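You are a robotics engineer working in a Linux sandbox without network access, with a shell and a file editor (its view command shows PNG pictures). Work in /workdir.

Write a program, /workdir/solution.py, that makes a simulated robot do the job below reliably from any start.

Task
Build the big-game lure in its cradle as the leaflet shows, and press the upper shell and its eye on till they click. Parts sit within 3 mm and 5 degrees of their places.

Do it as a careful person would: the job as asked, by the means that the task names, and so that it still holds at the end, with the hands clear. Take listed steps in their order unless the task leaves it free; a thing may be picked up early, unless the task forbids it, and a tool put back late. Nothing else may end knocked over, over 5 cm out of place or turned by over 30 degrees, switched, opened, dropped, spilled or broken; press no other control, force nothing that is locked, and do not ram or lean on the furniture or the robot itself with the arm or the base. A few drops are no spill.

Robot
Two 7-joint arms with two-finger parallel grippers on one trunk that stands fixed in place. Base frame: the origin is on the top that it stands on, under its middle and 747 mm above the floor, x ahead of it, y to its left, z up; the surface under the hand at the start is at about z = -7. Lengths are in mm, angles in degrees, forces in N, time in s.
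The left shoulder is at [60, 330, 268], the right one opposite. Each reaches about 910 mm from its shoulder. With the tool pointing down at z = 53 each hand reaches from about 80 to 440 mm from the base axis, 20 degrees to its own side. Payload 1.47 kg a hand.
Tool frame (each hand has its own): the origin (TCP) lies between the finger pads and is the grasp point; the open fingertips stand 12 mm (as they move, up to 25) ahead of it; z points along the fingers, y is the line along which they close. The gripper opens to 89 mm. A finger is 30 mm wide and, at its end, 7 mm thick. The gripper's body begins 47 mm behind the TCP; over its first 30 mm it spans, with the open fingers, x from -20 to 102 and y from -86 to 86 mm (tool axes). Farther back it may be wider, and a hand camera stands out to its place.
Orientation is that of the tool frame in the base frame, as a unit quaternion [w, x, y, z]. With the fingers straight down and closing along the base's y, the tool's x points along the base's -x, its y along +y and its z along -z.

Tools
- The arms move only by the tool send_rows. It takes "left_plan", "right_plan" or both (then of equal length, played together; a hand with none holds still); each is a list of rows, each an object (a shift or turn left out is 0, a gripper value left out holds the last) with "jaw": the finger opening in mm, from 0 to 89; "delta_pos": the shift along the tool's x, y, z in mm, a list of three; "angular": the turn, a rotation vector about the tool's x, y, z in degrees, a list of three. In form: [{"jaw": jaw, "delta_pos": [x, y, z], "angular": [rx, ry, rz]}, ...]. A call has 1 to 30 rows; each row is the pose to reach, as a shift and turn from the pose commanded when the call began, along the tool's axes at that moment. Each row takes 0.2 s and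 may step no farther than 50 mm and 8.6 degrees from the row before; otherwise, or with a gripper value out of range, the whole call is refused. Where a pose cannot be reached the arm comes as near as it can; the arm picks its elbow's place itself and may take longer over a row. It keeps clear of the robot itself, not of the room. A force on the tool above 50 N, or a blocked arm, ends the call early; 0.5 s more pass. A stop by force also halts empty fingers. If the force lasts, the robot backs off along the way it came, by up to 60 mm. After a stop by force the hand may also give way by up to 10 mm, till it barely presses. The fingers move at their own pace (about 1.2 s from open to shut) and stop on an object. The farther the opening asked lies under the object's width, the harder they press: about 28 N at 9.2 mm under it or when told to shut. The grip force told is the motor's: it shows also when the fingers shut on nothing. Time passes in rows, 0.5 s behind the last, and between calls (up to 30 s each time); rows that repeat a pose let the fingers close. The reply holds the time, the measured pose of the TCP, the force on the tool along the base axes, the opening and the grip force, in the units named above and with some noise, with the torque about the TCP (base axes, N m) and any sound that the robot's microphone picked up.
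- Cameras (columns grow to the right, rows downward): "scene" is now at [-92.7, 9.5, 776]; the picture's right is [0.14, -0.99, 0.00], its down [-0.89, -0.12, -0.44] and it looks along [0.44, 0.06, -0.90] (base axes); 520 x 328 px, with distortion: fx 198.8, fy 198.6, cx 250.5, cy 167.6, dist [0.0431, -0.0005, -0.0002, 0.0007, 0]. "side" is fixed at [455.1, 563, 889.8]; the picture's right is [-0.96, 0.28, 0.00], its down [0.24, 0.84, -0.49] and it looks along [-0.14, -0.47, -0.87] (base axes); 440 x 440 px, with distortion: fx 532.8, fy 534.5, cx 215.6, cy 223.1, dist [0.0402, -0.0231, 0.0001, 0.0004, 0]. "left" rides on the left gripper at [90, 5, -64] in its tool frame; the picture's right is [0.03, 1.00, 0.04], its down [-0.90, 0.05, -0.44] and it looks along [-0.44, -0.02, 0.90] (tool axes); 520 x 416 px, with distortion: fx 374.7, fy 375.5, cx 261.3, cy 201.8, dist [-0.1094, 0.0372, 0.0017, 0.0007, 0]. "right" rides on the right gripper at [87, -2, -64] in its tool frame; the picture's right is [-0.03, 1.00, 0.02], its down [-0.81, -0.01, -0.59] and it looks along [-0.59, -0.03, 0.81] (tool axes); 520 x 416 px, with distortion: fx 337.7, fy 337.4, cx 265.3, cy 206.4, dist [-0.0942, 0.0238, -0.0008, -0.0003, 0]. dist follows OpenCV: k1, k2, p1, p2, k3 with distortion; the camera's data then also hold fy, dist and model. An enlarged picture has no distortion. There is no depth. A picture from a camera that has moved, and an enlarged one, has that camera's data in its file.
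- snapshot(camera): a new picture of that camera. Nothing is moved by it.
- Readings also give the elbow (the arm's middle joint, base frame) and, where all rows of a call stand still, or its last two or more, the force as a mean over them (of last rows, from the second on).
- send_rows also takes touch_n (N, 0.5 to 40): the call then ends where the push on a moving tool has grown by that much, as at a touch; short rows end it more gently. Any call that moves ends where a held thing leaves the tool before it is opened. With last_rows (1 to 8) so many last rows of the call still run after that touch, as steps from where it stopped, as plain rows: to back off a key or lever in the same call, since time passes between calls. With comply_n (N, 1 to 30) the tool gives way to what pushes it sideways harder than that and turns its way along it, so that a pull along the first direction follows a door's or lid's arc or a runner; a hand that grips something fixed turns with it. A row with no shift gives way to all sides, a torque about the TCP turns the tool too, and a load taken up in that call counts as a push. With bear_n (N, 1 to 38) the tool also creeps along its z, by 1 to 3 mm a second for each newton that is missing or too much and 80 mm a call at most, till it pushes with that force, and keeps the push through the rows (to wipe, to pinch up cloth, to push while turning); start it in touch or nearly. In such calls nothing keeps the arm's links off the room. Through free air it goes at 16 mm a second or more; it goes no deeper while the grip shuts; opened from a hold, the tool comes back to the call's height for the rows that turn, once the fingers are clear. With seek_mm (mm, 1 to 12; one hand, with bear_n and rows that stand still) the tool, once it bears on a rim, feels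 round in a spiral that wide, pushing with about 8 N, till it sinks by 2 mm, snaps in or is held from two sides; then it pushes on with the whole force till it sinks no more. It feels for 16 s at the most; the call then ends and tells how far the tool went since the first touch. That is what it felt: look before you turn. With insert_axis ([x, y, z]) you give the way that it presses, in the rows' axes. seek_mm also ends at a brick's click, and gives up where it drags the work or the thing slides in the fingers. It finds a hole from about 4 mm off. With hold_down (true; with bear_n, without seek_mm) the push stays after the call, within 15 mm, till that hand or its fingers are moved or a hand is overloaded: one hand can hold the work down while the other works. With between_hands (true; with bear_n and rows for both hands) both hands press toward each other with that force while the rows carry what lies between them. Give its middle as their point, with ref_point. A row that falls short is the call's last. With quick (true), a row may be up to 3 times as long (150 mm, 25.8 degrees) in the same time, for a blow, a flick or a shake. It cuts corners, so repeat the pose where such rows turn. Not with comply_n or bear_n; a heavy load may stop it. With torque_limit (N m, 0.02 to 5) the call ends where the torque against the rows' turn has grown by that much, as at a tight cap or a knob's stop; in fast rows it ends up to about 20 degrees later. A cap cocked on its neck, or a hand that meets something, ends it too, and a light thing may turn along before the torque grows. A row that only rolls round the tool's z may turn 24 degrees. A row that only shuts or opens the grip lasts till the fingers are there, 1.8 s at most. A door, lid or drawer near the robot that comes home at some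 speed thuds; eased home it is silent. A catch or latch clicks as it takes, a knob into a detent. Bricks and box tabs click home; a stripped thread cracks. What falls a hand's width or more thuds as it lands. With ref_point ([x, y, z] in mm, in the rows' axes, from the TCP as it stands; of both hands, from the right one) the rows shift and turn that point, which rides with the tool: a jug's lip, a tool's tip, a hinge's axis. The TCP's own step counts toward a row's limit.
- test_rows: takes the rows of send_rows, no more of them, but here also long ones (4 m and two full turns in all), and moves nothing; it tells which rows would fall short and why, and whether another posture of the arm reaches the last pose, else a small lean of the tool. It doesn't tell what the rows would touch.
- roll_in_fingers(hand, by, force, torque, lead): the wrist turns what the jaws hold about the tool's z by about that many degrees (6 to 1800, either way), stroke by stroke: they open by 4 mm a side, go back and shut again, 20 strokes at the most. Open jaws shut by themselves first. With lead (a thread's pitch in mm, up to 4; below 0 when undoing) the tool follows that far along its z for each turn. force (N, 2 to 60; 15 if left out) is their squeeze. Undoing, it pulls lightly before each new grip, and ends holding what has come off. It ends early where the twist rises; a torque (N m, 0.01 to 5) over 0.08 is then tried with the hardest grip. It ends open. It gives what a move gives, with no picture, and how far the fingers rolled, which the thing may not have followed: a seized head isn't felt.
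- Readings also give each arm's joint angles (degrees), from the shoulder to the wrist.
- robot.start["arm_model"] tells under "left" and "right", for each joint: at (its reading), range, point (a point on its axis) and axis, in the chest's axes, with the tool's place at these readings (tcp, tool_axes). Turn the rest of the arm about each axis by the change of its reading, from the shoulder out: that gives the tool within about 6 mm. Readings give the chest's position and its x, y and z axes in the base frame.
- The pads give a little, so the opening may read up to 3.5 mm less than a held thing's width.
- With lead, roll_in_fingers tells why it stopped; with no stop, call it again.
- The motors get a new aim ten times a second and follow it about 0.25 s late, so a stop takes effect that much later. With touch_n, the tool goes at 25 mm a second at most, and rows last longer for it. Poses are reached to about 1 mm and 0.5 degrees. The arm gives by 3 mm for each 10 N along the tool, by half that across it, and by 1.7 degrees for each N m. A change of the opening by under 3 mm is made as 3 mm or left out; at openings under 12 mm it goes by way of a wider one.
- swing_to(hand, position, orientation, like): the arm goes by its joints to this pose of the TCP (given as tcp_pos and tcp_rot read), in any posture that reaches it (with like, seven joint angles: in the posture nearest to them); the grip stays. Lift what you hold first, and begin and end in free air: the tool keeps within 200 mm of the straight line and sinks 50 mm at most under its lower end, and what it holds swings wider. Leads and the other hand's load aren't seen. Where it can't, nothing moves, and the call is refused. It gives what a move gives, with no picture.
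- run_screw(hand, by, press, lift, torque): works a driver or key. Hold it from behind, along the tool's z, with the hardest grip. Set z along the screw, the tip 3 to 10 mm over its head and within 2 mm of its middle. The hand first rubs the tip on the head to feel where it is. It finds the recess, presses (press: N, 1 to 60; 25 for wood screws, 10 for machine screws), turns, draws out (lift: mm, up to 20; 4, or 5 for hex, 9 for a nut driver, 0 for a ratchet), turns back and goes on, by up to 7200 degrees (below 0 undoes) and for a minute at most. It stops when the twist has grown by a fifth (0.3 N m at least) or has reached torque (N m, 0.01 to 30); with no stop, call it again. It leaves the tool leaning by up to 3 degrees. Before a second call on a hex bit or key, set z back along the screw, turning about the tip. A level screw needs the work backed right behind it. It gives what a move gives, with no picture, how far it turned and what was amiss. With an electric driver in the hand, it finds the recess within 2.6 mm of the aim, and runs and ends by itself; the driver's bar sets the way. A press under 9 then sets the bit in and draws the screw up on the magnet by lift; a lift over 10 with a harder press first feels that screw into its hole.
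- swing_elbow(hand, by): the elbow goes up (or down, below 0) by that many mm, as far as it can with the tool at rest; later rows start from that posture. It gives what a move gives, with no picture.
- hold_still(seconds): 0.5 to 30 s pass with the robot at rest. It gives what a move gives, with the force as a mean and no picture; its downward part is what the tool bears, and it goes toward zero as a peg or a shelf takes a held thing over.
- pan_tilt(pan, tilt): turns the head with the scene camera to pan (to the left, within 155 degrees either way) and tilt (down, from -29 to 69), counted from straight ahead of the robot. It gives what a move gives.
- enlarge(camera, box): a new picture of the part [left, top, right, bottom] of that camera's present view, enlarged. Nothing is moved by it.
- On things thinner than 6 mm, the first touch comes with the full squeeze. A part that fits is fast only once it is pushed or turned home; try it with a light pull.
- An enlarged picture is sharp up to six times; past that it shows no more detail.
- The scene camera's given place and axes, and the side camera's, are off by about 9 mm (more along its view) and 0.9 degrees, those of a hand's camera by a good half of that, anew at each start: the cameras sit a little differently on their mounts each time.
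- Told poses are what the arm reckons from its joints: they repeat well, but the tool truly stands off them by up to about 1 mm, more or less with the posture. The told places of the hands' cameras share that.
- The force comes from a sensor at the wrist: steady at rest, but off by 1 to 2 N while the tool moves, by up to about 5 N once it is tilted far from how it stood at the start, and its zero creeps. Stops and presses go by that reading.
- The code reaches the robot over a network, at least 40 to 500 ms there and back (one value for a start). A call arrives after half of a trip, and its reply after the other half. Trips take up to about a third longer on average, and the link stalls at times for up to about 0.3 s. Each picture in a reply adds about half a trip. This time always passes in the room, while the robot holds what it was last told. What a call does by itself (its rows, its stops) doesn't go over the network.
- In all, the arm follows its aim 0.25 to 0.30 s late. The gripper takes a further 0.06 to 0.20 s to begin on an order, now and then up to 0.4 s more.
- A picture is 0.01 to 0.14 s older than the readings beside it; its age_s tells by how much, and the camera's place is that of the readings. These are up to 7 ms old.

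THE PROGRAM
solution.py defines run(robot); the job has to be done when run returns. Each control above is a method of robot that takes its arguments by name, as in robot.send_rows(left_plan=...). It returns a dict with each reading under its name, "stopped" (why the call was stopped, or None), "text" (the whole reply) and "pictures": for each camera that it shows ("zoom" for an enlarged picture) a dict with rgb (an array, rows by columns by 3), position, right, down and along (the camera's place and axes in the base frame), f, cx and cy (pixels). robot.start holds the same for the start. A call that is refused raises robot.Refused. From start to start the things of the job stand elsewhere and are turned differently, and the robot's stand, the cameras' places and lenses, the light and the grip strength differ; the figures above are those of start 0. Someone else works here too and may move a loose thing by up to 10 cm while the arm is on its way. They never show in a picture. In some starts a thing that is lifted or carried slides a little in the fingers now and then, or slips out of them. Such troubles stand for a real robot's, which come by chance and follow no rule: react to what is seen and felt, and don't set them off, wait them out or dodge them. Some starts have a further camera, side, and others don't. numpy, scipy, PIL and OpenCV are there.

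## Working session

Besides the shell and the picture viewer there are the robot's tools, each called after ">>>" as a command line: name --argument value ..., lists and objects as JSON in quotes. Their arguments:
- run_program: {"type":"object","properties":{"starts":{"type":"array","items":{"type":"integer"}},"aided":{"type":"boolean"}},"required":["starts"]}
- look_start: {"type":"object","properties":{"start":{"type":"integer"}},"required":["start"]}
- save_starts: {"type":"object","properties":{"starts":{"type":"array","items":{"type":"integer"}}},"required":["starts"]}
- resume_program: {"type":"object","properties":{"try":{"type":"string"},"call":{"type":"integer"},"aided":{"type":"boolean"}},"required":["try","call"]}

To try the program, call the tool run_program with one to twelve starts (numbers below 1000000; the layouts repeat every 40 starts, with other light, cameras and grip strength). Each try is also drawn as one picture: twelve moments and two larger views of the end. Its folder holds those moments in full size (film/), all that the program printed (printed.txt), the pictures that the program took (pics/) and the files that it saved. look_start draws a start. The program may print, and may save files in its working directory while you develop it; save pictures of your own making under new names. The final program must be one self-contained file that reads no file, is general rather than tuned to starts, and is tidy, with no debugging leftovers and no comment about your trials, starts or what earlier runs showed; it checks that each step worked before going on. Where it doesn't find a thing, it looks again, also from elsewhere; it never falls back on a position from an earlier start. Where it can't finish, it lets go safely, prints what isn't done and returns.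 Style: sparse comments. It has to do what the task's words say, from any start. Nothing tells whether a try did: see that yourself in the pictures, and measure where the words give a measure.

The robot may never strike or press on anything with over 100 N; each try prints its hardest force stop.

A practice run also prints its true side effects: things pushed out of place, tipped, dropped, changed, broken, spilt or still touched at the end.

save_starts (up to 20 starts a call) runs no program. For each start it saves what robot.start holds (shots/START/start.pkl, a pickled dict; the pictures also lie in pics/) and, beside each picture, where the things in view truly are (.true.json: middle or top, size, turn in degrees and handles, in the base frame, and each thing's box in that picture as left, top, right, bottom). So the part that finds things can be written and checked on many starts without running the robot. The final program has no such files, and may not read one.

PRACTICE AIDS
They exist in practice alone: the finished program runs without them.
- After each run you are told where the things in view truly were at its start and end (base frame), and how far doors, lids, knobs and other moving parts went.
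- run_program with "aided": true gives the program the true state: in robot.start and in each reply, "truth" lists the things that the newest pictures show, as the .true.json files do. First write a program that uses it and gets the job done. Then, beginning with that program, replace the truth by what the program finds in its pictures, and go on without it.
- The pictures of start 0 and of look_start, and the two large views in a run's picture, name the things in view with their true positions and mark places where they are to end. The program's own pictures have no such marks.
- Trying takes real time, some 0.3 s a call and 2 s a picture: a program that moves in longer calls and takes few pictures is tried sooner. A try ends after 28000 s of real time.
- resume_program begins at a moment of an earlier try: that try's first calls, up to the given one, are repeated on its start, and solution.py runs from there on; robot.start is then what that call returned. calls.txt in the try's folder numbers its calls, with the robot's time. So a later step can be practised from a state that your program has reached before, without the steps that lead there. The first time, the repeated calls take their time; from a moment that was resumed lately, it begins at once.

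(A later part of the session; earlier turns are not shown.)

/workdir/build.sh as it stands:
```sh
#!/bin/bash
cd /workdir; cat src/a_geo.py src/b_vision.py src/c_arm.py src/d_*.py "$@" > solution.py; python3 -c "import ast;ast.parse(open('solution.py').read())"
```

```bash
cd /workdir && cat src/d_3job.py
```

```text
# ---------------------------------------------------------------- the job

Step = namedtuple("Step", "name kind x y z yaw entry")
# entry: how far above its place a part first meets what guides it
STEPS = ([Step("lower shell", "lower shell", 0, 0, 0, 0, 10.0)]
         + [Step(f"{kind} at {x} mm", kind, x, y, SHELL_FLOOR, yaw, 8.7 if kind == "hanger" else 10.7)
            for kind, x, y, yaw in SOCKETS]
         + [Step("lip", "lip", *apply(LIP_SLOT, [-8.3, 0, 0]), heading(LIP_SLOT[:3, 0]), 13.6),
            Step("upper shell", "upper shell", 0, 0, 0, 0, 13.6), Step("eye", "eye", *STUD, SHELL_HEIGHT, 0, 4.0)])
SNAP_ON = ("upper shell", "eye")
FREE_SPOTS = [(x, -54) for x in (-110, -70, -25, 115)] + [(x, 38) for x in (-110, -70, 110)]
CARRY_HEIGHT = 76.0
# shifts in x and y and turns by which a part is rubbed over the mouth of its guide
RINGS = [(*point[:2], 0) for radius, count in ((0.8, 6), (1.6, 10)) for point in circle(radius, count=count)]
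ACROSS = [(0, 0.7 * k, 0) for k in (1, 0, -1, -2, -1, 0, 1, 2, 3)]
TWISTS = [(0, 0, 3 * k) for k in (1, 0, -1, -2, 0, 1, 2, 3, 0, -2, -3)]


def around(centre, radius):
    return circle(radius, *centre, 12)


def rescaled(pose, view, scale):
    """Where a part of nominal size would look as one of that scale does at the pose."""
    return shift(*((pose[:3, 3] - view.eye) * (1 / scale - 1))) @ pose


def cheapest_first(options):
    return [option for _, option in sorted(options, key=lambda entry: entry[0])]


class Bench:
    """What is known of the work place, and the arms' moves and looks in it. One arm works at a time."""

    def __init__(self, robot):
        self.robot = robot
        self.left, self.right = self.arms = Arm(robot, "left"), Arm(robot, "right")
        self.arm = self.room = self.cradle = self.lure = self.held = None
        self.scale, self.shapes, self.table = 1.0, make_shapes(1.0), -5.0
        self.loose, self.built, self.ground = [], [], NOTHING
        self.tables, self.last_seen, self.variety = {}, {}, cycle((0, 0, 20, -20, 35, -10, -35))

    # what stands where

    def place_of(self, step):
        return shift(*np.multiply((step.x, step.y, step.z), self.scale)) @ turn(z=step.yaw)

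    def part(self, kind, pose):
        return Part(kind, self.shapes[kind], pose)

    def in_place(self, step):
        return self.part(step.kind, self.lure @ self.place_of(step))

    def fixed_parts(self):
        return [self.part("cradle", self.cradle)] + [self.in_place(step) for step in self.built]

    def topmost(self):
        """The cradle or shell that the next part goes onto."""
        return [part for part in self.fixed_parts() if part.shape.large][-1]

    def level_at(self, point):
        """About how high a loose part rests there."""
        spot = apply(inv(self.cradle), point)[:2] / self.scale
        return self.table + (CRADLE_HEIGHT + 3 if ((spot > CRADLE_TOP[0]) & (spot < CRADLE_TOP[1])).all() else 6)

    def load(self):
        """Points of the held part, in the tool frame."""
        return self.held.cloud()[::7] if self.held else NOTHING

    def raised(self, pose, load=NOTHING):
        return shift(z=max(0, self.table + CARRY_HEIGHT - lowest(pose, load))) @ pose

    # moving

    def try_swings(self, route):
        """Goes along the route by the joints, in as few swings as keep clear; tells whether it could."""
        arm, joints, stops = self.arm, self.arm.joints, []
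        while route:
            ways = ((k, np.linspace(joints, arm.posture(route[k]), 25)) for k in reversed(range(min(len(route), 5))))
            k = next((k for k, way in ways if self.room.clears(arm, way, self.load(), self.table + 68)), None)
            if k is None:
                log('no swing')
                return False
            stops.append(route[k])
            joints, route = arm.posture(route[k]), route[k + 1:]
        return all(arm.swing(pose) for pose in stops)

    def try_move(self, goal, jaw=None):
        """Goes through free air, by rows where the elbow stays up and clear, else by swings; tells whether it could."""
        arm, start, load = self.arm, self.arm.pose, self.load()
        route = self.room.route(arm, start, goal, load)
        postures = arm.track(route)
        foreseeable = np.abs(postures[:, 2]).max() < 65
        by_rows = ((foreseeable or self.room.is_roomy(arm)) and self.room.clears(arm, postures, load, self.table)
                   and arm.can_follow(route))
        drift_allowed = np.clip(self.room.wall_gap(*arm.chain(postures[-1])) / 3, 10, 60)
        if not (by_rows and foreseeable and arm.elbow_drift(postures[-1]) < drift_allowed) and self.try_swings(route):
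            if jaw is not None:
                arm.set_jaw(jaw)
            return True
        if not by_rows or arm.pose is not start:
            log('no move', goal, by_rows)
            return False
        arm.follow(route, 25 if self.held else 40, jaw)
        return True

    def aloft(self, bearings):
        """Easy poses high over the work, toward the bearings; the best come first."""
        options = []
        for (k, bearing), radius in product(enumerate(bearings), (250, 310, 370, 430)):
            pose = shift(*self.arm.shoulder[:2]) @ turn(z=bearing) @ shift(radius, 0, 305) @ facing_down(0)
            options.append((2.5 * k + radius / 40 + self.room.cost(self.arm, pose, self.load()), pose))
        return cheapest_first(options)[:8]

    def move(self, *goals, jaw=None):
        """Goes to the first of the goals to which there is a way, if need be by way of a pose high up."""
        def reach(poses):
            return any(self.try_move(pose, jaw) for pose in poses)

        if not (reach(goals) or any(reach(self.aloft([self.arm.bearing(end)])) and reach(goals)
                                    for end in (self.arm.pose, goals[0]))):
            raise Trouble(f"the {self.arm.side} arm finds no way")

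    def park(self):
        arm, outward = self.arm, 1 if self.arm is self.left else -1
        bearing = 0.0 if arm is self.left else -25.0
        if self.cradle is not None:
            bearing = outward * max(outward * bearing, outward * arm.bearing(self.cradle) + (70 if arm is self.left else 85))
        self.move(*self.aloft(bearing - outward * np.arange(0, 40, 10)))

    def arm_for(self, spot):
        return min(self.arms, key=lambda arm: norm(arm.shoulder[:2] - spot[:2]) - 60 * (arm is self.arm))

    def use(self, arm):
        if self.arm not in (None, arm):
            self.park()
        self.arm = arm
        if arm in self.tables:
            lift = shift(z=self.tables[arm] - self.table)
            self.table, self.cradle, self.lure = self.tables[arm], lift @ self.cradle, lift @ self.lure

    def touch(self, spot, doubt):
        """Sets the shut fingertips on the spot; gives the height at which they meet it."""
        arm, options = self.arm, []
        for yaw in (0, 30, -30, 60, -60, 120, -120, 180):
            pose = shift(*spot) @ shift(z=tip_reach(0)) @ facing_down(tool_yaw(arm.pose) + yaw)
            options.append((round(max(self.room.cost(arm, pose), self.room.cost(arm, self.raised(pose)))), pose))
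        tool = cheapest_first(options)[0]
        self.move(self.raised(tool), jaw=0)
        arm.set_jaw(0)
        if arm.follow([shift(z=doubt) @ tool], 3, touch_n=6) or not arm.follow([shift(z=-doubt) @ tool], 0.6, touch_n=4):
            raise Trouble("the fingertips did not meet the work where it was seen")
        return arm.pose[2, 3] - tip_reach(0)

    # looking

    def look(self, points, tiles=1):
        view = self.arm.look(points, tiles)
        view.blockers.append((Room.STAND, self.room.leaflet))
        return view

    def look_from(self, points, distance, yaws, lean=0.0, tiles=1):
        """Goes to a pose that has the camera about at that distance, lean and one of the yaws, and looks."""
        options = []
        for yaw, more_yaw, more_lean, farther in product(yaws, (0, -20, 20, -50, 50), (0, -12, 12, 24), (0, -30, 50)):
            pose = self.arm.aimed(points.mean(0), distance + farther, yaw + more_yaw, lean + more_lean)
            pose = self.raised(pose, self.load())
            liking = abs(more_yaw) / 15 + abs(more_lean) / 10 + abs(farther) / 40
            options.append((liking + self.room.cost(self.arm, pose, self.load()), pose))
        poses = cheapest_first(option for option in options if option[0] < 30)
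        if any(self.try_move(pose, None if self.held or distance < 185 else 89) for pose in poses[:4] + poses[4:60:7]):
            return self.look(points, tiles)
        raise Trouble(f"the {self.arm.side} arm finds no place to look from")

    def scene_view(self, points):
        lens = self.robot.snapshot(camera="scene")["pictures"]["scene"]
        return View(enlarged(self.robot, "scene", lens, camera_pose(lens), points, 2))

    def find_room(self):
        self.robot.pan_tilt(pan=0, tilt=60)
        self.room = Room(self.scene_view(around([300, 0, 0], 1100)), self.table)
        log('room', self.room.leaflet, self.room.walls.ravel(), self.room.walls @ [60, 330, 0, 1])

    def clear_view(self):
        """Takes both hands up, over the leaflet's height, and aside."""
        self.find_room()
        for self.arm in self.arms:
            self.try_move(shift(z=max(0, 315 - self.arm.pose[2, 3])) @ self.arm.pose)
        for self.arm in self.arms:
            with suppress(Trouble):
                self.park()
        self.find_room()
        for self.arm in self.arms:
            self.park()

    def find_cradle(self):
        shape = self.shapes["cradle"]
        for pan, y in ((0, 0), (-20, -250), (20, 250)):
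            self.robot.pan_tilt(pan=pan, tilt=60)
            view = self.scene_view(grid((40, 640), (y - 450, y + 420), [0]))
            middle, poses = shift(250, y - 50, self.table + CRADLE_HEIGHT), []
            for size in (0.93, 0.965, 1, 1.035, 1.07):
                poses += match(shape, round_about(rescaled(middle, view, size), 2), view, 240, 2.2, keep=2)
            pose, share = best_fit(shape, poses, [view], [20, 20, 20, 0.7, 0.7, 3], reaches=(8, 6, 4, 3, 2, 1.5))
            log('scene', share, view=view)
            if share > 0.6:
                self.cradle = shift(*view.on_level(pose[:3, 3] - view.eye, middle[2, 3])) @ turn(z=heading(pose[:3, 0]))
                return
        raise Trouble("the cradle is not to be seen")

    def calibrate(self, arm):
        """Finds the hand camera's true place, the cradle and the lure's size from several views of the cradle."""
        self.use(arm)
        shape, sightings, first = self.shapes["cradle"], [], self.cradle
        scale_sigma = 0.001 if self.tables else 0.05
        for roll, lean, distance in ((0, 5, 280), (60, -12, 200), (135, 20, 400), (115, -10, 200), (-70, 30, 190),
                                     (-130, -5, 330), (-30, 0, 240), (30, 20, 350), (90, 5, 260), (-90, 5, 230)):
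            try:
                view = self.look_from(apply(self.cradle, grid((-135, 135), (-50, 50), [0])), distance,
                                      [arm.bearing(self.cradle) + roll], lean)
            except Trouble:
                continue
            poses = [rescaled(self.cradle, view, size) @ turn(z=yaw)
                     for size in (1, 0.94, 0.97, 1.03, 1.06) for yaw in (-2, -1, 0, 1, 2)]
            pose, share = best_fit(shape, match(shape, poses, view, 45, 1.2), [view], [10, 10, 10, 0.7, 0.7, 3],
                                   reaches=(4, 3, 2, 1.2, 0.8, 0.6))
            log('cal', roll, share, when=share < 0.8)
            if share > 0.55:
                sightings.append((view, pose))
                _, self.cradle, _, slack = solve_mount(shape, sightings, scale_sigma)
            if share <= 0.55 or slack > 1.5:
                self.find_work()
                sightings = []
            if len(sightings) == 6:
                break
        if len(sightings) < 4:
            raise Trouble(f"the {arm.side} camera's views of the cradle disagree")
        error, self.cradle, size, slack = solve_mount(shape, sightings, scale_sigma, self.touch(self.cradle[:3, 3], 8))
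        log('calibrated', error, self.cradle, size * self.scale, slack)
        if not self.tables and norm((self.cradle - first)[:2, 3]) < 40:
            self.room.move_by((self.cradle - first)[:3, 3])
        arm.mount_error = error
        self.scale *= size
        self.shapes = make_shapes(self.scale)
        self.table = self.tables[arm] = self.cradle[2, 3] - CRADLE_HEIGHT * self.scale
        self.lure = self.cradle @ shift(z=SHELL_HEIGHT * self.scale)
        arm.follow([self.raised(arm.pose)])

    def shift_work(self, pose):
        change = pose @ inv(self.topmost().pose)
        if not self.built or norm((change @ self.cradle - self.cradle)[:3, 3]) > 4:
            self.cradle = change @ self.cradle
        if self.lure is not None:
            self.lure = change @ self.lure

    def find_work(self):
        """Looks for the cradle with what is built in it, which is not where it was."""
        top = self.topmost()
        for roll in (0, 70, -70):
            view = self.look_from(around(top.centre, 230), 380, [self.arm.bearing(top.pose) + roll], 10, 2)
            held = [self.part(self.held.kind, view.tool @ self.held.pose)] if self.held else []
            poses = [found for size in ((1,) if self.tables else (1, 0.94, 0.97, 1.03, 1.06)) for found in match(
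                top.shape, round_about(rescaled(top.pose, view, size), 2), view, 160, 1.8, keep=2)]
            pose, share = best_fit(top.shape, poses, [view], [10, 10, 5, 0.3, 0.3, 3], reaches=(4, 3, 2, 1, 0.6),
                                   blockers=solids_of(held, True))
            log('find_work', share, view=view)
            if share > 0.55:
                spot = view.on_level(pose[:3, 3] - view.eye, top.pose[2, 3])
                return self.shift_work(shift(*spot) @ turn(z=heading(pose[:3, 0])))
        raise Trouble(f"the {top.kind} is not to be seen")

    def sight_work(self, view, others=()):
        """Corrects the lure's pose by the view; tells whether it was there."""
        top = self.topmost()
        inside = [part for part in self.fixed_parts() if not part.shape.large and top.kind == "lower shell"]
        blockers = solids_of([*inside, *others], True)
        poses = [top.pose] + match(top.shape, [top.pose @ turn(z=yaw) for yaw in (0, -1, 1)], view, 6, 0.7, 1, blockers)
        pose, share = best_fit(top.shape, poses, [view], [2, 2, 1, 0.2, 0.2, 1], blockers=blockers)
        log('work', share, inv(top.pose) @ pose, view=view, parts=[top, *inside, *others], scale=self.scale)
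        if share > 0.45:
            self.shift_work(levelled(pose))
        return share > 0.45

    def survey(self, spot, yaw):
        """Looks over the spot, and forgets the loose parts that have gone from there."""
        self.use(self.arm_for(spot))
        view = self.look_from(around([*spot, self.table], 260), 380, [yaw], tiles=3)
        for part in list(self.loose):
            blockers = solids_of([other for other in self.loose if other is not part])
            if view.shows(part.cloud()[::9], blockers).mean() > 0.8 and relocate(part, [view], blockers)[1] < 0.4:
                self.forget(part)
        log('survey', spot, yaw, view=view, scale=self.scale, table=self.table, side=self.arm.side, leaflet=self.room.leaflet, parts=self.fixed_parts())
        return view

    def forget(self, part):
        self.loose.remove(part)
        self.last_seen[part.kind] = part.centre

    def lacking(self, kinds):
        todo = [step.kind for step in STEPS if step not in self.built]
        return [kind for kind in kinds if todo.count(kind) > sum(part.kind == kind for part in self.loose)]

    def search(self, kinds, looks=12):
        """Looks, from one place after another, till the parts of these kinds that are still needed are found."""
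        x, y = self.cradle[:2, 3]
        side = 1 if "shell" in kinds[0] else -1
        beside = (x + 10, y + 275 * side)
        spots = [(beside, 0), (beside, 75), (beside, -75), ((x, y), 0), ((x + 100, y + 380 * side), 0),
                 ((x - 70, y + 400 * side), 0), ((x - 70, y), 60), ((x, y - 275 * side), 0), ((x + 130, y + 150 * side), 0)]
        if kinds[0] in self.last_seen:
            near = self.last_seen[kinds[0]][:2]
            spots = [(near, 0), (near, 90), spots[0], (near, -90)] + spots[1:]
        for count, (spot, yaw) in enumerate(spots[:looks]):
            if not self.lacking(kinds) or count > 1 and len(kinds) == 1 and any(p.kind in kinds for p in self.loose):
                return
            try:
                view = self.survey(np.array(spot), yaw + next(self.variety))
            except Trouble:
                continue
            if side == 1:
                found = [find_shell(kind, self.shapes[kind], view, self.table + 7) for kind in self.lacking(kinds)]
                self.loose += [part for part, share in found if share > 0.6]
            else:
                self.loose += find_fittings(self.shapes, view, self.table, self.level_at, self.loose + self.fixed_parts())
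            self.ground = np.r_[self.ground[~view.shows(self.ground)], raised_ground(view, self.table, self.loose)]
            log('loose', [(p.kind[:3] + 'L' * p.lying.item(), *p.centre.round().astype(int).tolist()) for p in self.loose])
```

```bash
cd /workdir && cat src/d_4job.py
```

```text
class Job(Bench):
    def __init__(self, robot):
        super().__init__(robot)
        self.tried, self.origin = [], None

    # planning

    def obstacles(self, part):
        """Points of the other parts, and of the surfaces that the fingertips may come close to."""
        slab = grid(*(np.arange(low, high + 1, 5) for low, high in CRADLE_TOP.T), (0, -7, -14)) * self.scale
        fixed = self.fixed_parts()
        others = [other for other in self.loose if other is not part] + [p for p in fixed if "shell" not in p.kind]
        surfaces = [self.ground, apply(self.cradle, slab)] + [p.cloud() for p in fixed if "shell" in p.kind]
        return np.concatenate([other.cloud() for other in others]), np.concatenate(surfaces)

    def gap(self, pose, opening, obstacles):
        things, surfaces = (hand_gap(pose, opening, points) for points in obstacles)
        table = apply(pose, np.concatenate([grid(*box) for box in hand_boxes(opening)]))[:, 2].min() - self.table
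        return min(things, surfaces + 3.5, table + 3.5)

    def pose_cost(self, arm, pose, width, obstacles, load):
        reach = max(self.room.cost(arm, pose), self.room.cost(arm, self.raised(pose, load)))
        gap = self.gap(pose, width + 6, obstacles) if reach < 70 else 0
        return reach + min(max(0, (5 - gap) / 1.2) ** 2, 100) + 30 * (gap < 0)

    def distrust(self, part, grip):
        """The extra cost of a part, and of a grip on it, that did not work before."""
        return sum(2 + 3 * (norm(rotvec(inv(plan.grip.tool) @ grip.tool)) < 4)
                   for plan in self.tried if norm(plan.part.centre - part.centre) < 8)

    def free_places(self, part, grip):
        """Poses on the cradle's margin at which the fallen part can be let go."""
        others = [other.cloud()[::3, :2] for other in self.loose + self.fixed_parts() if other is not part]
        taken, places = KDTree(np.concatenate(others)), []
        for spot in FREE_SPOTS:
            for place in round_about(shift(*np.multiply(spot, self.scale)), 30):
                points = apply(place @ grip.rest, part.shape.cloud[::3])
                low = points[points[:, 2] < 1.5, :2] / self.scale
                if ((low > CRADLE_TOP[0]).all() and (low < CRADLE_TOP[1]).all()
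                        and taken.query(apply(self.cradle, points)[:, :2])[0].min() > 4):
                    places.append(self.cradle @ place @ grip.release)
        return places

    def plans_with(self, arm, part, grip, step, near):
        """For one grip: the easiest way to put the part down, with the easiest way to take it from each side."""
        load, obstacles = apply(inv(grip.tool), part.shape.cloud[::7]), self.obstacles(part)
        goals = self.free_places(part, grip) if part.lying else likenesses(self.in_place(step))

        def costs(poses):
            nearby = [points[norm(points[:, :2] - poses[0][:2, 3]) < (550 if part.lying else 170)] for points in obstacles]
            return np.array([self.pose_cost(arm, pose @ grip.tool, grip.width, nearby, load) for pose in poses])

        if not goals:
            return []
        poses = likenesses(part)
        puts, picks = costs(goals), costs(poses)
        if near is not None:
            picks += [min(3, norm(rotvec(inv(near) @ pose @ grip.tool)) / 12) for pose in poses]
        best = [side[picks[side].argmin()] for side in np.array_split(range(len(poses)), min(3, len(poses)))]
        return [Plan(picks[k] + puts.min(), arm, part, grip, poses[k] @ grip.tool, goals[puts.argmin()]) for k in best]

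    def plans(self, arms, parts, step, near=None):
        """Ways to bring one of the parts to its place, or to stand it up first; the easiest come first."""
        options, ready = [], []
        for arm, part in product(arms, parts):
            for grip in righting_grips(part, self.scale) if part.lying else upright_grips(part.kind, self.scale):
                extra = 8 * part.lying + 20 * (arm is not self.arm_for(part.centre)) * (len(arms) > 1)
                options.append((grip.cost + self.distrust(part, grip) + extra, arm, part, grip))
        for least, arm, part, grip in sorted(options, key=lambda option: option[0]):
            while ready and ready[0].cost <= least + 1:
                yield ready.pop(0)
            ready += [plan._replace(cost=plan.cost + least) for plan in self.plans_with(arm, part, grip, step, near)]
            ready.sort(key=lambda plan: plan.cost)
        yield from ready

    def choose(self, arms, parts, step, near=None):
        """The easiest plan that the arm can follow, and the pose above the part."""
        for plan in islice(self.plans(arms, parts, step, near), 24):
            if plan.cost > 70 + self.distrust(plan.part, plan.grip):
                log('plan cost', plan.cost)
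                break
            self.use(plan.arm)
            load, put = apply(inv(plan.grip.tool), plan.part.shape.cloud[::7]), plan.goal @ plan.grip.tool
            above, across = self.raised(plan.tool, load), self.raised(put, load)
            way = self.room.route(plan.arm, plan.arm.pose, above) + [plan.tool, above]
            if plan.arm.can_follow(way + self.room.route(plan.arm, above, across, load) + [put]):
                log('plan', step.name, plan.arm.side, plan.cost, 'tool', plan.tool, 'grip', plan.grip.tool, 'put', put)
                return plan, above
        raise Trouble(f"there is no way to take the {step.kind}")

    def widest_opening(self, pose, part, width):
        obstacles = self.obstacles(part)
        least = min(4.0, self.gap(pose, width + 6, obstacles) - 0.3)
        return next(width + more for more in (16, 12, 9, 6) if self.gap(pose, width + more, obstacles) >= least)

    # taking

    def examine(self, part, views):
        """Measures the part and its neighbours in close views."""
        near = [other for other in self.loose + self.fixed_parts()[1:] if other is not part
                and norm(other.centre - part.centre) < 40 + part.shape.radius + other.shape.radius]
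        pose, share = relocate(part, views, solids_of(near, True))
        log('examine', part.kind, share, pose, 'moved', apply(pose, part.shape.centre) - part.centre, 'foot', apply(pose, part.shape.cloud)[:, 2].min() - self.table, view=views[-1], parts=[part, *near], scale=self.scale)
        if share < (0.62 if part.kind in ROUND else 0.52):
            self.forget(part)
            raise Trouble(f"the {part.kind} is not where it was")
        part.pose = pose
        for other in near:
            if other in self.loose and len(views) > 1 and not other.shape.large:
                pose, share = relocate(other, views, solids_of([part] + [rest for rest in near if rest is not other]))
                if share > 0.6:
                    other.pose = pose

    def approach(self, step):
        """Picks a part for the step, measures it from two sides and gives the plan, with the hand above it."""
        self.search([step.kind])
        parts = [part for part in self.loose if part.kind == step.kind]
        if not parts:
            raise Trouble(f"no {step.kind} is to be seen")
        plan, above = self.choose(self.arms, parts, step)
        part = plan.part
        radius, distance, tiles = (125, 260, 2) if part.shape.large else (part.shape.radius + 28, 180, 1)
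        try:
            yaws = [tool_yaw(above) + side * 80 for side in (-1, 1)]
            aside = self.look_from(around(part.centre, radius), distance, yaws, tiles=tiles)
            self.examine(part, [aside])
            for _ in range(3):
                self.move(above, jaw=self.widest_opening(plan.tool, part, plan.grip.width))
                self.examine(part, [aside, self.look(around(part.centre, radius), tiles)])
                plan, above = self.choose([self.arm], [part], step, plan.tool)
                if norm(rotvec(inv(self.arm.pose) @ above)) < 25:
                    break
        finally:
            self.tried.append(plan)
        self.move(above, jaw=self.widest_opening(plan.tool, part, plan.grip.width))
        return plan

    def take(self, plan):
        """Grips the part and lifts it."""
        arm, part, above, width = self.arm, plan.part, self.arm.aim, plan.grip.width
        opening = self.widest_opening(plan.tool, part, width)
        way_in = shift(*(40 * unit(UP - plan.tool[2, 1] * plan.tool[:3, 1]))) @ plan.tool
        self.forget(part)
        arm.follow([way_in], jaw=opening)
        if arm.follow([plan.tool], 3, touch_n=6) and norm((arm.pose - plan.tool)[:3, 3]) > 3:
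            raise Trouble(f"the fingers met something above the {part.kind}")
        arm.set_jaw(0)
        log('gripped', arm.opening, width, 'from', opening, 'off', inv(plan.tool) @ arm.pose, arm.force)
        if not -(10 if part.shape.large else 3.6) < arm.opening - width < 3 or arm.opening < 1.2:
            arm.set_jaw(opening)
            raise Trouble(f"the fingers missed the {part.kind}")
        self.origin = plan.tool @ inv(plan.grip.tool)
        x, _, z = apply(inv(arm.pose), plan.tool[:3, 3])
        self.held = self.part(part.kind, shift(x, 0, z) @ inv(plan.grip.tool))
        arm.follow([way_in, above], 12)

    # putting

    def sight_line(self):
        """The way from the camera to the near side of the held part, in the tool frame."""
        sights = self.held.cloud() - (self.arm.mount @ self.arm.mount_error)[:3, 3]
        return unit(sights[norm(sights) < np.percentile(norm(sights), 20 if self.held.kind == "lip" else 80)].mean(0))

    def sight_held(self, view):
        """Corrects the held part's pose in the hand by the view, in case it has slid."""
        held, shape = self.held, self.held.shape
        pose, across, pads = view.tool @ held.pose, view.tool[:3, 1], apply(view.tool, [0, 0, 18])
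        sight = view.tool[:3, :3] @ self.sight_line()
        axes = np.c_[np.cross(across, sight), across, sight]
        sigmas = [2, 1, 2 if shape.large else 0.15] + ([0.2, 0.5, 0.2] if held.kind == "lip" else [1.5] * 3)
        found, share = fit(shape, pose, [view], sigmas, axes=axes)
        pitches = np.r_[0, -6:7] * (1.5 if shape.large else 4)
        for slid in match(shape, [nudged(pose, np.r_[0, 0, 0, pitch * across], pads) for pitch in pitches], view, 16, 0.5, 2):
            slid = shift(*(sight * ((pads - apply(slid @ inv(pose), pads)) @ sight))) @ slid
            slid, more = fit(shape, slid, [view], np.multiply(sigmas, 2), (2.5, 2, 1.5, 1, 0.6, 0.4), axes)
            if more > share + 0.12:
                found, share = slid, more
        if held.kind == "hanger":
            found, share = fit(shape, with_ring(shape, found, [view], within=40)[0], [view], sigmas, axes=axes)
        log('held', held.kind[:5], share, view.tool[:3, :3].T @ (apply(found, shape.centre) - apply(pose, shape.centre)), view.tool[:3, :3].T @ rotvec(found @ inv(pose)), 'y', apply(inv(view.tool) @ found, shape.centre)[1])
        if share < 0.4:
            log('lost', view=view, parts=[self.part(held.kind, pose)], scale=self.scale)
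            raise Trouble(f"the {held.kind} is not in the hand as it should be")
        held.pose = inv(view.tool) @ found
        return self.part(held.kind, found)

    def sight(self, place):
        """Looks at the held part and its place together; tells whether the place was seen."""
        reach = self.held.shape.radius + 8
        points = np.r_[apply(self.arm.pose, around(self.held.centre, reach)), around((self.lure @ place)[:3, 3], reach + 21)]
        view = self.look(points, 1 + self.held.shape.large)
        return self.sight_work(view, [self.sight_held(view)])

    def tool_for(self, place):
        return self.lure @ place @ inv(self.held.pose)

    def beside(self, above):
        """Poses near this one from which the camera sees the work past the held shell; the best come first."""
        top, options = self.topmost(), []
        points = apply(top.pose, top.shape.marks[::3, :3])
        for offset in grid((0, 45, -45), (-115, -90, -65, 65, 90, 115), (0, 50)):
            pose = shift(*apply(turn(z=tool_yaw(above)), offset)) @ above
            seen = self.arm.would_see(pose, points, solids_of([self.part(self.held.kind, pose @ self.held.pose)], True))
            options.append((self.room.cost(self.arm, pose, self.load()) + norm(offset) / 15 - 15 * seen.mean(), pose))
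        return cheapest_first(options)[:6]

    def hover(self, place):
        """Carries the held part over its place, and on the way looks at both."""
        for _ in range(3):
            above = self.raised(self.tool_for(place), self.load())
            self.move(*self.beside(above) if self.held.shape.large else [above])
            if self.sight(place):
                return self.move(self.raised(self.tool_for(place), self.load()))
            if self.held.shape.large:
                self.set_down(self.origin)
            self.find_work()
            if not self.held:
                break
        raise Trouble("the cradle is not where it was")

    def lower(self, tool):
        """Lowers the hand straight to a little under the pose's height, till it touches; gives the height that is left."""
        arm = self.arm
        touched = arm.follow([shift(z=tool[2, 3] - 4.5 - arm.aim[2, 3]) @ arm.aim], 1.5, touch_n=5)
        log('lowered', touched, arm.pose[2, 3] - tool[2, 3], inv(tool) @ arm.pose, arm.force)
        return arm.pose[2, 3] - tool[2, 3] if touched else None

    def feel(self, pattern):
        """Rubs the held part about under a light push; tells whether it sank into its guide."""
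        arm, start = self.arm, self.arm.aim
        frame, last = levelled(start @ self.held.pose), start
        for x, y, yaw in pattern:
            pose = frame @ shift(x, y, -1.6) @ turn(z=yaw) @ inv(frame) @ start
            arm.aim, last = last, pose
            arm.confirm(pose, arm.send([pose] * 2))
            log('  feel', x, y, yaw, (arm.pose - start)[:3, 3], arm.force)
            if arm.pose[2, 3] < start[2, 3] - 1.0:
                return True
        arm.aim = last
        arm.send([shift(z=1) @ start] * 2)
        return False

    def slide_held(self, drop):
        """Moves the held part's pose along the camera's line of sight, so that it lies lower by about drop."""
        sight = self.sight_line()
        self.held.pose = shift(*(sight * drop / max(-self.arm.pose[2, :3] @ sight, 0.7))) @ self.held.pose

    def release(self):
        part = self.part(self.held.kind, self.arm.pose @ self.held.pose)
        self.arm.set_jaw(self.widest_opening(self.arm.pose, part, self.arm.opening))
        self.held = None
        self.arm.follow([shift(z=18) @ self.arm.aim, shift(z=18) @ self.raised(self.arm.aim)], 10)
        return part

    def insert(self, step, goal):
        arm, place, entry = self.arm, inv(self.lure) @ goal, step.entry * self.scale
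        home = 3.0 if step.kind in SNAP_ON else 1.7
        for attempt in range(3):
            self.hover(place)
            if not arm.follow([shift(z=entry + 6) @ self.tool_for(place)], 5, touch_n=6):
                if not self.held.shape.large:
                    self.sight(place)
                tool = self.tool_for(place)
                arm.follow([shift(z=entry + 4) @ tool], 2, touch_n=6)
                first = left = self.lower(tool)
                for _ in range(3):
                    if left is not None and left > home:
                        wired = step.kind == "hanger" and left < entry - 3.5
                        if not self.feel(TWISTS if wired else ACROSS if step.kind == "lip" and attempt != 1 else RINGS):
                            break
                        left = self.lower(tool)
                if left is not None and left < max(home, entry - 5 if attempt == 2 else 0, min(first - entry + 1, 5)):
                    return self.release()
                if first is not None and 1.8 < abs(first - entry) < 4.2 and step.kind in CYLINDERS:
                    self.slide_held(first - entry)
            arm.follow([self.raised(arm.aim, self.load())], 10)
        raise Trouble(f"the {step.name} does not go in")

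    def set_down(self, goal):
        tool = goal @ inv(self.held.pose)
        self.move(self.raised(tool, self.load()))
        if not self.arm.follow([shift(z=7) @ tool], 4, touch_n=6):
            self.lower(tool)
        self.loose.append(self.release())

    def stand_up(self, plan):
        self.move(self.raised(plan.goal @ inv(self.held.pose), self.load()))
        with suppress(Trouble):
            self.sight_held(self.look(apply(self.arm.pose, around(self.held.centre, self.held.shape.radius + 15))))
        self.set_down(plan.goal)
        self.loose[-1].pose = plan.goal @ inv(plan.grip.release) @ plan.grip.rest

    def press(self, step):
        """Presses the part home with the shut fingertips, till it clicks."""
        arm = self.arm
        for x, deeper in ((0, 0), (0, 2), (40, 2), (-40, 2)):
            top = (*STUD, 24.4) if step.kind == "eye" else (x, 2, SHELL_HEIGHT)
            spot = apply(self.lure, np.multiply(top, self.scale))
            before = self.touch(spot + UP, 5)
            arm.send([arm.aim] * 10, bear_n=38)
            log('bear', before - spot[2], arm.force, arm.clicked)
            if deeper and not arm.clicked:
                arm.send([arm.aim @ shift(z=deeper * k / 8) for k in range(1, 9)])
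            arm.send([shift(z=0.3 * norm(arm.force) + 4) @ arm.aim] * 2)
            arm.follow([shift(z=25) @ self.raised(arm.aim)], 10)
            if arm.clicked:
                return
        self.loose.append(self.in_place(step))
        raise Trouble(f"the {step.name} does not click")

    # checking

    def seat_of(self, step, view):
        """The part's pose if the view shows it in its place."""
        part = self.in_place(step)
        shape, poses, sigmas = part.shape, [part.pose], [0.1, 0.1, 2, 0.2, 0.2, 3]
        blockers = solids_of([self.in_place(other) for other in self.built if other is not step], True)
        if shape.large:
            poses, sigmas, blockers = poses + match(shape, poses, view, 6, 0.7), [2, 2, 2, 1, 1, 1], ()
        pose, share = best_fit(shape, poses, [view], sigmas, reaches=(3, 2, 1.5, 1, 0.6, 0.4), blockers=blockers)
        pose, clarity = with_ring(shape, pose, [view], blockers)
        off = np.abs(apply(pose, shape.cloud) - part.cloud()).max(0)
        log('CHECK', step.name, share, clarity, off, view=view, parts=[part], scale=self.scale)
        if share > 0.55 and clarity > 0.36 and norm(off[:2]) < 4 and off[2] < (4 if step.kind in SNAP_ON else 2.3):
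            return pose

    def check(self, step):
        """Looks, if need be from three sides, whether the part sits in its place. If not, it counts as loose again."""
        part, views = self.in_place(step), []
        points, large = around(part.centre, part.shape.radius + 25), part.shape.large
        for sides in [(-90, 90), (-50, 130), (50, -130)] if large else [(), (-60,), (60,)]:
            yaws = [heading(part.pose[:3, 0]) + side for side in sides]
            with suppress(Trouble):
                views.append(self.look_from(points, 260 if large else 190, yaws, tiles=1 + large) if yaws else self.look(points))
                if not large:
                    self.sight_work(views[-1], [part])
                pose = self.seat_of(step, views[-1])
                if pose is not None:
                    if large:
                        self.lure = shift(*pose[:2, 3], self.lure[2, 3]) @ turn(z=heading(pose[:3, 0]))
                    return
        part.pose, share = relocate(part, views[-2:], () if large else solids_of(self.fixed_parts(), True))
        self.last_seen[part.kind] = part.centre
        if share > 0.55:
            self.loose.append(part)
        raise Trouble(f"the {step.name} does not sit in its place")

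    def inspect(self):
        """Before the lure is closed: looks whether all that is in it still sits in its place."""
        self.use(self.arm_for(self.lure[:3, 3]))
        view = self.look_from(around(self.lure[:3, 3], 130), 250, [heading(self.lure[:3, 0]) + 90 * k for k in (-1, 1)], tiles=2)
        if not self.sight_work(view):
            self.find_work()
            raise Trouble("the lure is not where it was")
        for step in [step for step in self.built[1:] if self.seat_of(step, view) is None]:
            self.built.remove(step)
            self.check(step)
            self.built.append(step)

    # the whole

    def recover(self):
        """Lifts the hand clear and puts back what it still holds, or else sets it down where it is."""
        arm = self.arm
        for goal in (self.origin, self.origin, None):
            with suppress(Trouble, self.robot.Refused):
                if self.held:
                    arm.set_jaw(0)
                    self.last_seen[self.held.kind] = arm.pose[:3, 3]
                    if arm.opening < 1.2:
                        self.held = None
                arm.follow([self.raised(arm.aim, self.load())], 10)
                if self.held:
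                    below = shift(z=self.table - lowest(arm.pose, self.load())) @ arm.pose @ self.held.pose
                    self.set_down(below if goal is None else goal)
                return

    def persist(self, action, *arguments, times=3):
        for _ in range(times - 1):
            try:
                return action(*arguments)
            except (Trouble, self.robot.Refused) as trouble:
                print(f"Trying again: {trouble}.")
                self.recover()
        return action(*arguments)

    def next_step(self):
        step = next(step for step in STEPS if step not in self.built)
        if step.kind == "upper shell" and not any(plan.part.kind == step.kind for plan in self.tried):
            self.inspect()
        for _ in range(4):
            plan = self.approach(step)
            self.take(plan)
            if not plan.part.lying:
                break
            self.stand_up(plan)
        else:
            raise Trouble(f"the {step.kind} does not stay upright")
        self.arm.clicked = False
        self.insert(step, plan.goal)
        self.check(step)
        if step.kind in SNAP_ON:
            self.press(step)
        self.built.append(step)
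        self.tried = []

    def build(self):
        try:
            self.persist(self.clear_view)
            self.persist(self.find_cradle)
            self.persist(self.calibrate, self.right)
            self.search(["weight", "rattle", "hanger", "lip", "eye"], looks=3)
            self.persist(self.calibrate, self.left)
            self.search(["lower shell", "upper shell"], looks=3)
            for _ in range(2 * len(STEPS)):
                if len(self.built) < len(STEPS):
                    self.persist(self.next_step, times=7)
        except (Trouble, self.robot.Refused) as trouble:
            print(f"Giving up: {trouble}.")
            self.recover()
        with suppress(Trouble, self.robot.Refused):
            self.park()
        undone = [step.name for step in STEPS if step not in self.built]
        print(f"Not done: {', '.join(undone)}." if undone else "The lure is built.")


def run(robot):
    Job(robot).build()
```

```bash
cd /workdir && ./build.sh src/dev.py && cat off/lib.py off/show.py off/sum.py sub.py && ls runs | tail -12 && grep -n -v "feel\|TEST" runs/016_start9/log.txt | sed -n '/eye/,$p' | cut -c1-220 | tail -70
```

```text
import sys, pickle, json, glob, time
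sys.path.insert(0, '/workdir')
import numpy as np, cv2
from mont import mont
src = ''.join(open(f).read() for f in ['/workdir/src/a_geo.py', '/workdir/src/b_vision.py', '/workdir/src/c_arm.py'] + sorted(glob.glob('/workdir/src/d_*.py')) + ['/workdir/src/dev.py'])
OFFLINE = True
open('/tmp/_all.py', 'w').write(src)
exec(compile(src, '/tmp/_all.py', 'exec'))
np.set_printoptions(suppress=True, precision=2, linewidth=200)
def undump(d):
    v = View.__new__(View); v.__dict__.update(d['state']); v.rgb = np.ascontiguousarray((d['rgb'] if 'rgb' in d else cv2.imdecode(d['jpg'], 1)[..., ::-1]).astype(np.float32))
    v.blockers = [(Solid(c), p) for c, p in d['blockers']]
    return v
def load(run):
    return pickle.load(open(glob.glob(f'/workdir/runs/{run}*/dump.pkl')[0], 'rb'))
def bgr(rgb, gain=None):
    if gain is None: gain = 1.0
    return np.ascontiguousarray(np.clip(rgb[..., ::-1] * gain, 0, 255).astype(np.uint8))
def draw(im, view, shape, pose, colour=(0, 0, 255), k=1):
    rows = shape.seen_marks(pose, view)
    for p in view.project(apply(pose, rows[:, :3])):
        cv2.circle(im, tuple(np.round((p * k + (k - 1) / 2) * 16).astype(int)), 10, colour, -1, cv2.LINE_AA, 4)
def truth(start):
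    return json.load(open(f'/workdir/shots/{start % 40}/pics/000_scene.true.json'))
exec(open('/workdir/off/lib.py').read())
run = sys.argv[1]; D = load(run); ims = []; cache = {}
for i in sys.argv[2:]:
    raw = i.endswith('r'); i = int(i.rstrip('r'))
    d = D[i]; v = undump(d); k = 640 / v.size[0]; im = cv2.resize(bgr(v.rgb), None, fx=k, fy=k, interpolation=cv2.INTER_CUBIC)
    if 'parts' in d and not raw:
        sh = cache.setdefault(round(d['scale'], 3), None) or make_shapes(d['scale']); cache[round(d['scale'], 3)] = sh
        for kind, pose in d['parts']: draw(im, v, sh[kind], pose, (255, 0, 255) if 'shell' in kind or kind == 'cradle' else (0, 255, 0), k)
    cv2.putText(im, f"{i} {d['tag']}", (4, 16), 0, 0.55, (0, 255, 255), 1); ims.append(im)
h = max(i.shape[0] for i in ims); ims = [np.pad(i, ((0, h - i.shape[0]), (0, 0), (0, 0))) for i in ims]
n = 2 if len(ims) in (2, 4) else min(3, len(ims))
while len(ims) % n: ims.append(0 * ims[0])
cv2.imwrite('/workdir/v/show.png', np.vstack([np.hstack(ims[i:i + n]) for i in range(0, len(ims), n)]))
import sys, glob, re
for d in sorted(glob.glob(f'/workdir/runs/{sys.argv[1]}*'), key=lambda d: (d.split('_')[0], int(d.split('start')[1]))):
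    o=[]; name=None; nf=0; w=['0']
    try: L=open(d+'/log.txt').read().splitlines()
    except FileNotFoundError: print(d,'no log'); continue
    for l in L:
        w=l.split()
        if len(w)<2: continue
        if w[1]=='plan' and w[2]!='cost':
            n=re.split(' (left|right) ',l.split(' ',2)[2])[0]
            if n!=name: o.append('|'+n[:2]); name=n
        if w[1]=='feel': nf+=1
        elif nf: o.append(f'f{nf}'); nf=0
        if w[1]=='lowered': o.append('%.1f'%float(w[3])+('' if w[2]=='True' else '!'))
        if w[1]=='bear': o.append('b'+w[2]+('' if w[-1]=='True' else '!'))
        if w[1]=='PRINT': o.append('<'+w[0]+' '+' '.join(w[2:]).replace('Trying again: ','')[:70]+'>')
        if w[1] in('no','swing','swung','TEST','REFUSED'): o.append({'no':'n'+w[2][:1],'swing':'sr','swung':'sw','TEST':'T','REFUSED':'RF'}[w[1]])
        if 'find_work' in l: o.append('FW')
    s=' '.join(o); s=re.sub(r'\b(ns|nm|T|sw)( \1\b)+',lambda m:m.group(1)+'*%d'%len(m.group(0).split()),s)
    print(d.split('/')[-1], w[0]+'s', s)
import glob
def sub(old, new, count=1):
    hits=[p for p in sorted(glob.glob('/workdir/src/[a-d]_*.py'))+['/workdir/src/dev.py'] if old in open(p).read()]
    assert len(hits)==1, (hits, old)
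    s=open(hits[0]).read(); assert count!=1 or s.count(old)==1, ('many', old); open(hits[0],'w').write(s.replace(old,new))
012_start5
012_start8
013_start7
014_start25
015_start0
015_start22
015_start25
015_start7
016_start4
016_start6
016_start7
016_start9
102:772 loose [('han', 418, -337, 20), ('rat', 331, -383, 20), ('rat', 380, -208, 12), ('wei', 252, -320, 10), ('wei', 285, -326, 16), ('wei', 314, -412, 18), ('wei', 414, -264, 12), ('weiL', 523, -148, 12), ('wei', 293,
103:802   view 43 survey [ 309.88 -415.21] 70
104:802 loose [('han', 418, -337, 20), ('rat', 331, -383, 20), ('rat', 380, -208, 12), ('wei', 252, -320, 10), ('wei', 285, -326, 16), ('wei', 314, -412, 18), ('wei', 414, -264, 12), ('weiL', 523, -148, 12), ('wei', 293,
105:802 plan eye right 14.08 tool [394.86 -371.28 37.74|180.0 2.4 -162.2] grip [-21.76 0.00 14.00|180.0 -90.0 0.0] put [300.25 88.03 47.49|180.0 -50.0 0.6]
106:838   view 44 examine eye 0.51 [418.30 -373.30 14.24|90.4 0.1 -72.1] moved [ 9.26 -6.58 -2.22] foot 8.05
107:838 PRINT Trying again: the eye is not where it was.
108:844   view 45 survey [ 405.77 -367.77] 35
109:844 loose [('han', 418, -337, 20), ('rat', 331, -383, 20), ('rat', 380, -208, 12), ('wei', 252, -320, 10), ('wei', 285, -326, 16), ('wei', 314, -412, 18), ('wei', 414, -264, 12), ('weiL', 523, -148, 12), ('wei', 293,
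110:877   view 46 survey [ 405.77 -367.77] 80
111:877 loose [('han', 418, -337, 20), ('rat', 331, -383, 20), ('rat', 380, -208, 12), ('wei', 252, -320, 10), ('wei', 285, -326, 16), ('wei', 314, -412, 18), ('wei', 414, -264, 12), ('weiL', 523, -148, 12), ('wei', 293,
112:913   view 47 survey [ 253.94 -282.09] -35
113:913 loose [('han', 418, -337, 20), ('rat', 331, -383, 20), ('rat', 380, -208, 12), ('wei', 252, -320, 10), ('wei', 285, -326, 16), ('wei', 314, -412, 18), ('wei', 414, -264, 12), ('weiL', 523, -148, 12), ('wei', 293,
114:938   view 48 survey [ 405.77 -367.77] -90
115:938 loose [('han', 418, -337, 20), ('rat', 331, -383, 20), ('rat', 380, -208, 12), ('wei', 252, -320, 10), ('wei', 285, -326, 16), ('wei', 314, -412, 18), ('wei', 414, -264, 12), ('weiL', 523, -148, 12), ('wei', 293,
116:975   view 49 survey [ 253.94 -282.09] 75
117:975 loose [('han', 418, -337, 20), ('rat', 331, -383, 20), ('rat', 380, -208, 12), ('wei', 252, -320, 10), ('wei', 285, -326, 16), ('wei', 314, -412, 18), ('wei', 414, -264, 12), ('weiL', 523, -148, 12), ('wei', 293,
118:975 plan eye right 71.46 tool [411.49 -365.52 40.79|180.0 -10.4 14.9] grip [-24.08 -0.00 9.43|0.0 -80.0 180.0] put [297.96 88.01 46.90|180.0 -55.0 0.6]
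119:1008   view 50 examine eye 0.37 [412.88 -375.19 14.45|83.6 -0.1 100.2] moved [10.37 -7.57 -1.84] foot 8.32
120:1008 PRINT Trying again: the eye is not where it was.
121:1013   view 51 survey [ 405.87 -367.02] 20
122:1013 loose [('han', 418, -337, 20), ('rat', 331, -383, 20), ('rat', 380, -208, 12), ('wei', 252, -320, 10), ('wei', 285, -326, 16), ('wei', 314, -412, 18), ('wei', 414, -264, 12), ('weiL', 523, -148, 12), ('wei', 293
123:1044   view 52 survey [ 405.87 -367.02] 70
124:1044 loose [('han', 418, -337, 20), ('rat', 331, -383, 20), ('rat', 380, -208, 12), ('wei', 252, -320, 10), ('wei', 285, -326, 16), ('wei', 314, -412, 18), ('wei', 414, -264, 12), ('weiL', 523, -148, 12), ('wei', 293
125:1077   view 53 survey [ 253.94 -282.09] 35
126:1077 loose [('han', 418, -337, 20), ('rat', 331, -383, 20), ('rat', 380, -208, 12), ('wei', 252, -320, 10), ('wei', 285, -326, 16), ('wei', 314, -412, 18), ('wei', 414, -264, 12), ('weiL', 523, -148, 12), ('wei', 293
127:1106   view 54 survey [ 405.87 -367.02] -100
128:1106 loose [('han', 418, -337, 20), ('rat', 331, -383, 20), ('rat', 380, -208, 12), ('wei', 252, -320, 10), ('wei', 285, -326, 16), ('wei', 314, -412, 18), ('wei', 414, -264, 12), ('weiL', 523, -148, 12), ('wei', 293
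129:1135   view 55 survey [ 253.94 -282.09] 40
130:1135 loose [('han', 418, -337, 20), ('rat', 331, -383, 20), ('rat', 380, -208, 12), ('wei', 252, -320, 10), ('wei', 285, -326, 16), ('wei', 314, -412, 18), ('wei', 414, -264, 12), ('weiL', 523, -148, 12), ('wei', 293
131:1158   view 56 survey [ 253.94 -282.09] -75
132:1158 loose [('han', 418, -337, 20), ('rat', 331, -383, 20), ('rat', 380, -208, 12), ('wei', 252, -320, 10), ('wei', 285, -326, 16), ('wei', 314, -412, 18), ('wei', 414, -264, 12), ('weiL', 523, -148, 12), ('wei', 293
133:1175   view 57 survey [243.94  -7.09] 0
134:1175 loose [('han', 418, -337, 20), ('rat', 331, -383, 20), ('rat', 380, -208, 12), ('wei', 252, -320, 10), ('wei', 285, -326, 16), ('wei', 314, -412, 18), ('wei', 414, -264, 12), ('weiL', 523, -148, 12), ('wei', 293
135:1191   view 58 survey [ 343.94 -387.09] 20
136:1191 loose [('han', 418, -337, 20), ('rat', 331, -383, 20), ('rat', 380, -208, 12), ('wei', 252, -320, 10), ('wei', 285, -326, 16), ('wei', 314, -412, 18), ('wei', 414, -264, 12), ('weiL', 523, -148, 12), ('wei', 293
137:1220   view 59 survey [ 173.94 -407.09] -20
138:1220 loose [('han', 418, -337, 20), ('rat', 331, -383, 20), ('rat', 380, -208, 12), ('wei', 252, -320, 10), ('wei', 285, -326, 16), ('wei', 314, -412, 18), ('wei', 414, -264, 12), ('weiL', 523, -148, 12), ('wei', 293
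139:1242   view 60 survey [173.94  -7.09] 95
140:1242 loose [('han', 418, -337, 20), ('rat', 331, -383, 20), ('rat', 380, -208, 12), ('wei', 252, -320, 10), ('wei', 285, -326, 16), ('wei', 314, -412, 18), ('wei', 414, -264, 12), ('weiL', 523, -148, 12), ('wei', 293
141:1262   view 61 survey [243.94 267.91] -10
142:1262 loose [('han', 418, -337, 20), ('rat', 331, -383, 20), ('rat', 380, -208, 12), ('wei', 252, -320, 10), ('wei', 285, -326, 16), ('wei', 314, -412, 18), ('wei', 414, -264, 12), ('weiL', 523, -148, 12), ('wei', 293
143:1277   view 62 survey [ 373.94 -157.09] -35
144:1277 loose [('han', 418, -337, 20), ('rat', 331, -383, 20), ('rat', 380, -208, 12), ('wei', 252, -320, 10), ('wei', 285, -326, 16), ('wei', 314, -412, 18), ('wei', 414, -264, 12), ('weiL', 523, -148, 12), ('wei', 293
145:1277 PRINT Trying again: no eye is to be seen.
146:1302   view 63 survey [ 405.87 -367.02] 0
147:1302 loose [('han', 418, -337, 20), ('rat', 331, -383, 20), ('rat', 380, -208, 12), ('wei', 252, -320, 10), ('wei', 285, -326, 16), ('wei', 314, -412, 18), ('wei', 414, -264, 12), ('weiL', 523, -148, 12), ('wei', 293
148:1334   view 64 survey [ 405.87 -367.02] 90
149:1334 loose [('han', 418, -337, 20), ('rat', 331, -383, 20), ('rat', 380, -208, 12), ('wei', 252, -320, 10), ('wei', 285, -326, 16), ('wei', 314, -412, 18), ('wei', 414, -264, 12), ('weiL', 523, -148, 12), ('wei', 293
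150:1369   view 65 survey [ 253.94 -282.09] 20
151:1369 loose [('han', 418, -337, 20), ('rat', 331, -383, 20), ('rat', 380, -208, 12), ('wei', 252, -320, 10), ('wei', 285, -326, 16), ('wei', 314, -412, 18), ('wei', 414, -264, 12), ('weiL', 523, -148, 12), ('wei', 293
152:1399   view 66 survey [ 405.87 -367.02] -110
153:1399 loose [('han', 418, -337, 20), ('rat', 331, -383, 20), ('rat', 380, -208, 12), ('wei', 252, -320, 10), ('wei', 285, -326, 16), ('wei', 314, -412, 18), ('wei', 414, -264, 12), ('weiL', 523, -148, 12), ('wei', 293
154:1430   view 67 survey [ 253.94 -282.09] 110
155:1430 loose [('han', 418, -337, 20), ('rat', 331, -383, 20), ('rat', 380, -208, 12), ('wei', 252, -320, 10), ('wei', 285, -326, 16), ('wei', 314, -412, 18), ('wei', 414, -264, 12), ('weiL', 523, -148, 12), ('wei', 293
156:1461   view 68 survey [ 253.94 -282.09] -85
157:1461 loose [('han', 418, -337, 20), ('rat', 331, -383, 20), ('rat', 380, -208, 12), ('wei', 252, -320, 10), ('wei', 285, -326, 16), ('wei', 314, -412, 18), ('wei', 414, -264, 12), ('weiL', 523, -148, 12), ('wei', 293
158:1483   view 69 survey [243.94  -7.09] -35
159:1483 loose [('han', 418, -337, 20), ('rat', 331, -383, 20), ('rat', 380, -208, 12), ('wei', 252, -320, 10), ('wei', 285, -326, 16), ('wei', 314, -412, 18), ('wei', 414, -264, 12), ('weiL', 523, -148, 12), ('wei', 293
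160:1500   view 70 survey [ 343.94 -387.09] 0
161:1500 loose [('han', 418, -337, 20), ('rat', 331, -383, 20), ('rat', 380, -208, 12), ('wei', 252, -320, 10), ('wei', 285, -326, 16), ('wei', 314, -412, 18), ('wei', 414, -264, 12), ('weiL', 523, -148, 12), ('wei', 293
162:1528   view 71 survey [ 173.94 -407.09] 0
163:1528 loose [('han', 418, -337, 20), ('rat', 331, -383, 20), ('rat', 380, -208, 12), ('wei', 252, -320, 10), ('wei', 285, -326, 16), ('wei', 314, -412, 18), ('wei', 414, -264, 12), ('weiL', 523, -148, 12), ('wei', 293
164:1546   view 72 survey [173.94  -7.09] 80
165:1546 loose [('han', 418, -337, 20), ('rat', 331, -383, 20), ('rat', 380, -208, 12), ('wei', 285, -326, 16), ('wei', 314, -412, 18), ('wei', 414, -264, 12), ('weiL', 523, -148, 12), ('wei', 293, -326, 24), ('hanL', 31
166:1568   view 73 survey [243.94 267.91] -20
167:1568 loose [('han', 418, -337, 20), ('rat', 331, -383, 20), ('rat', 380, -208, 12), ('wei', 285, -326, 16), ('wei', 314, -412, 18), ('wei', 414, -264, 12), ('weiL', 523, -148, 12), ('wei', 293, -326, 24), ('hanL', 31
168:1585   view 74 survey [ 373.94 -157.09] 35
169:1585 loose [('han', 418, -337, 20), ('rat', 331, -383, 20), ('rat', 380, -208, 12), ('wei', 285, -326, 16), ('wei', 314, -412, 18), ('wei', 414, -264, 12), ('weiL', 523, -148, 12), ('wei', 293, -326, 24), ('hanL', 31
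170:1585 PRINT Giving up: no eye is to be seen.
171:1603 PRINT Not done: eye.
```

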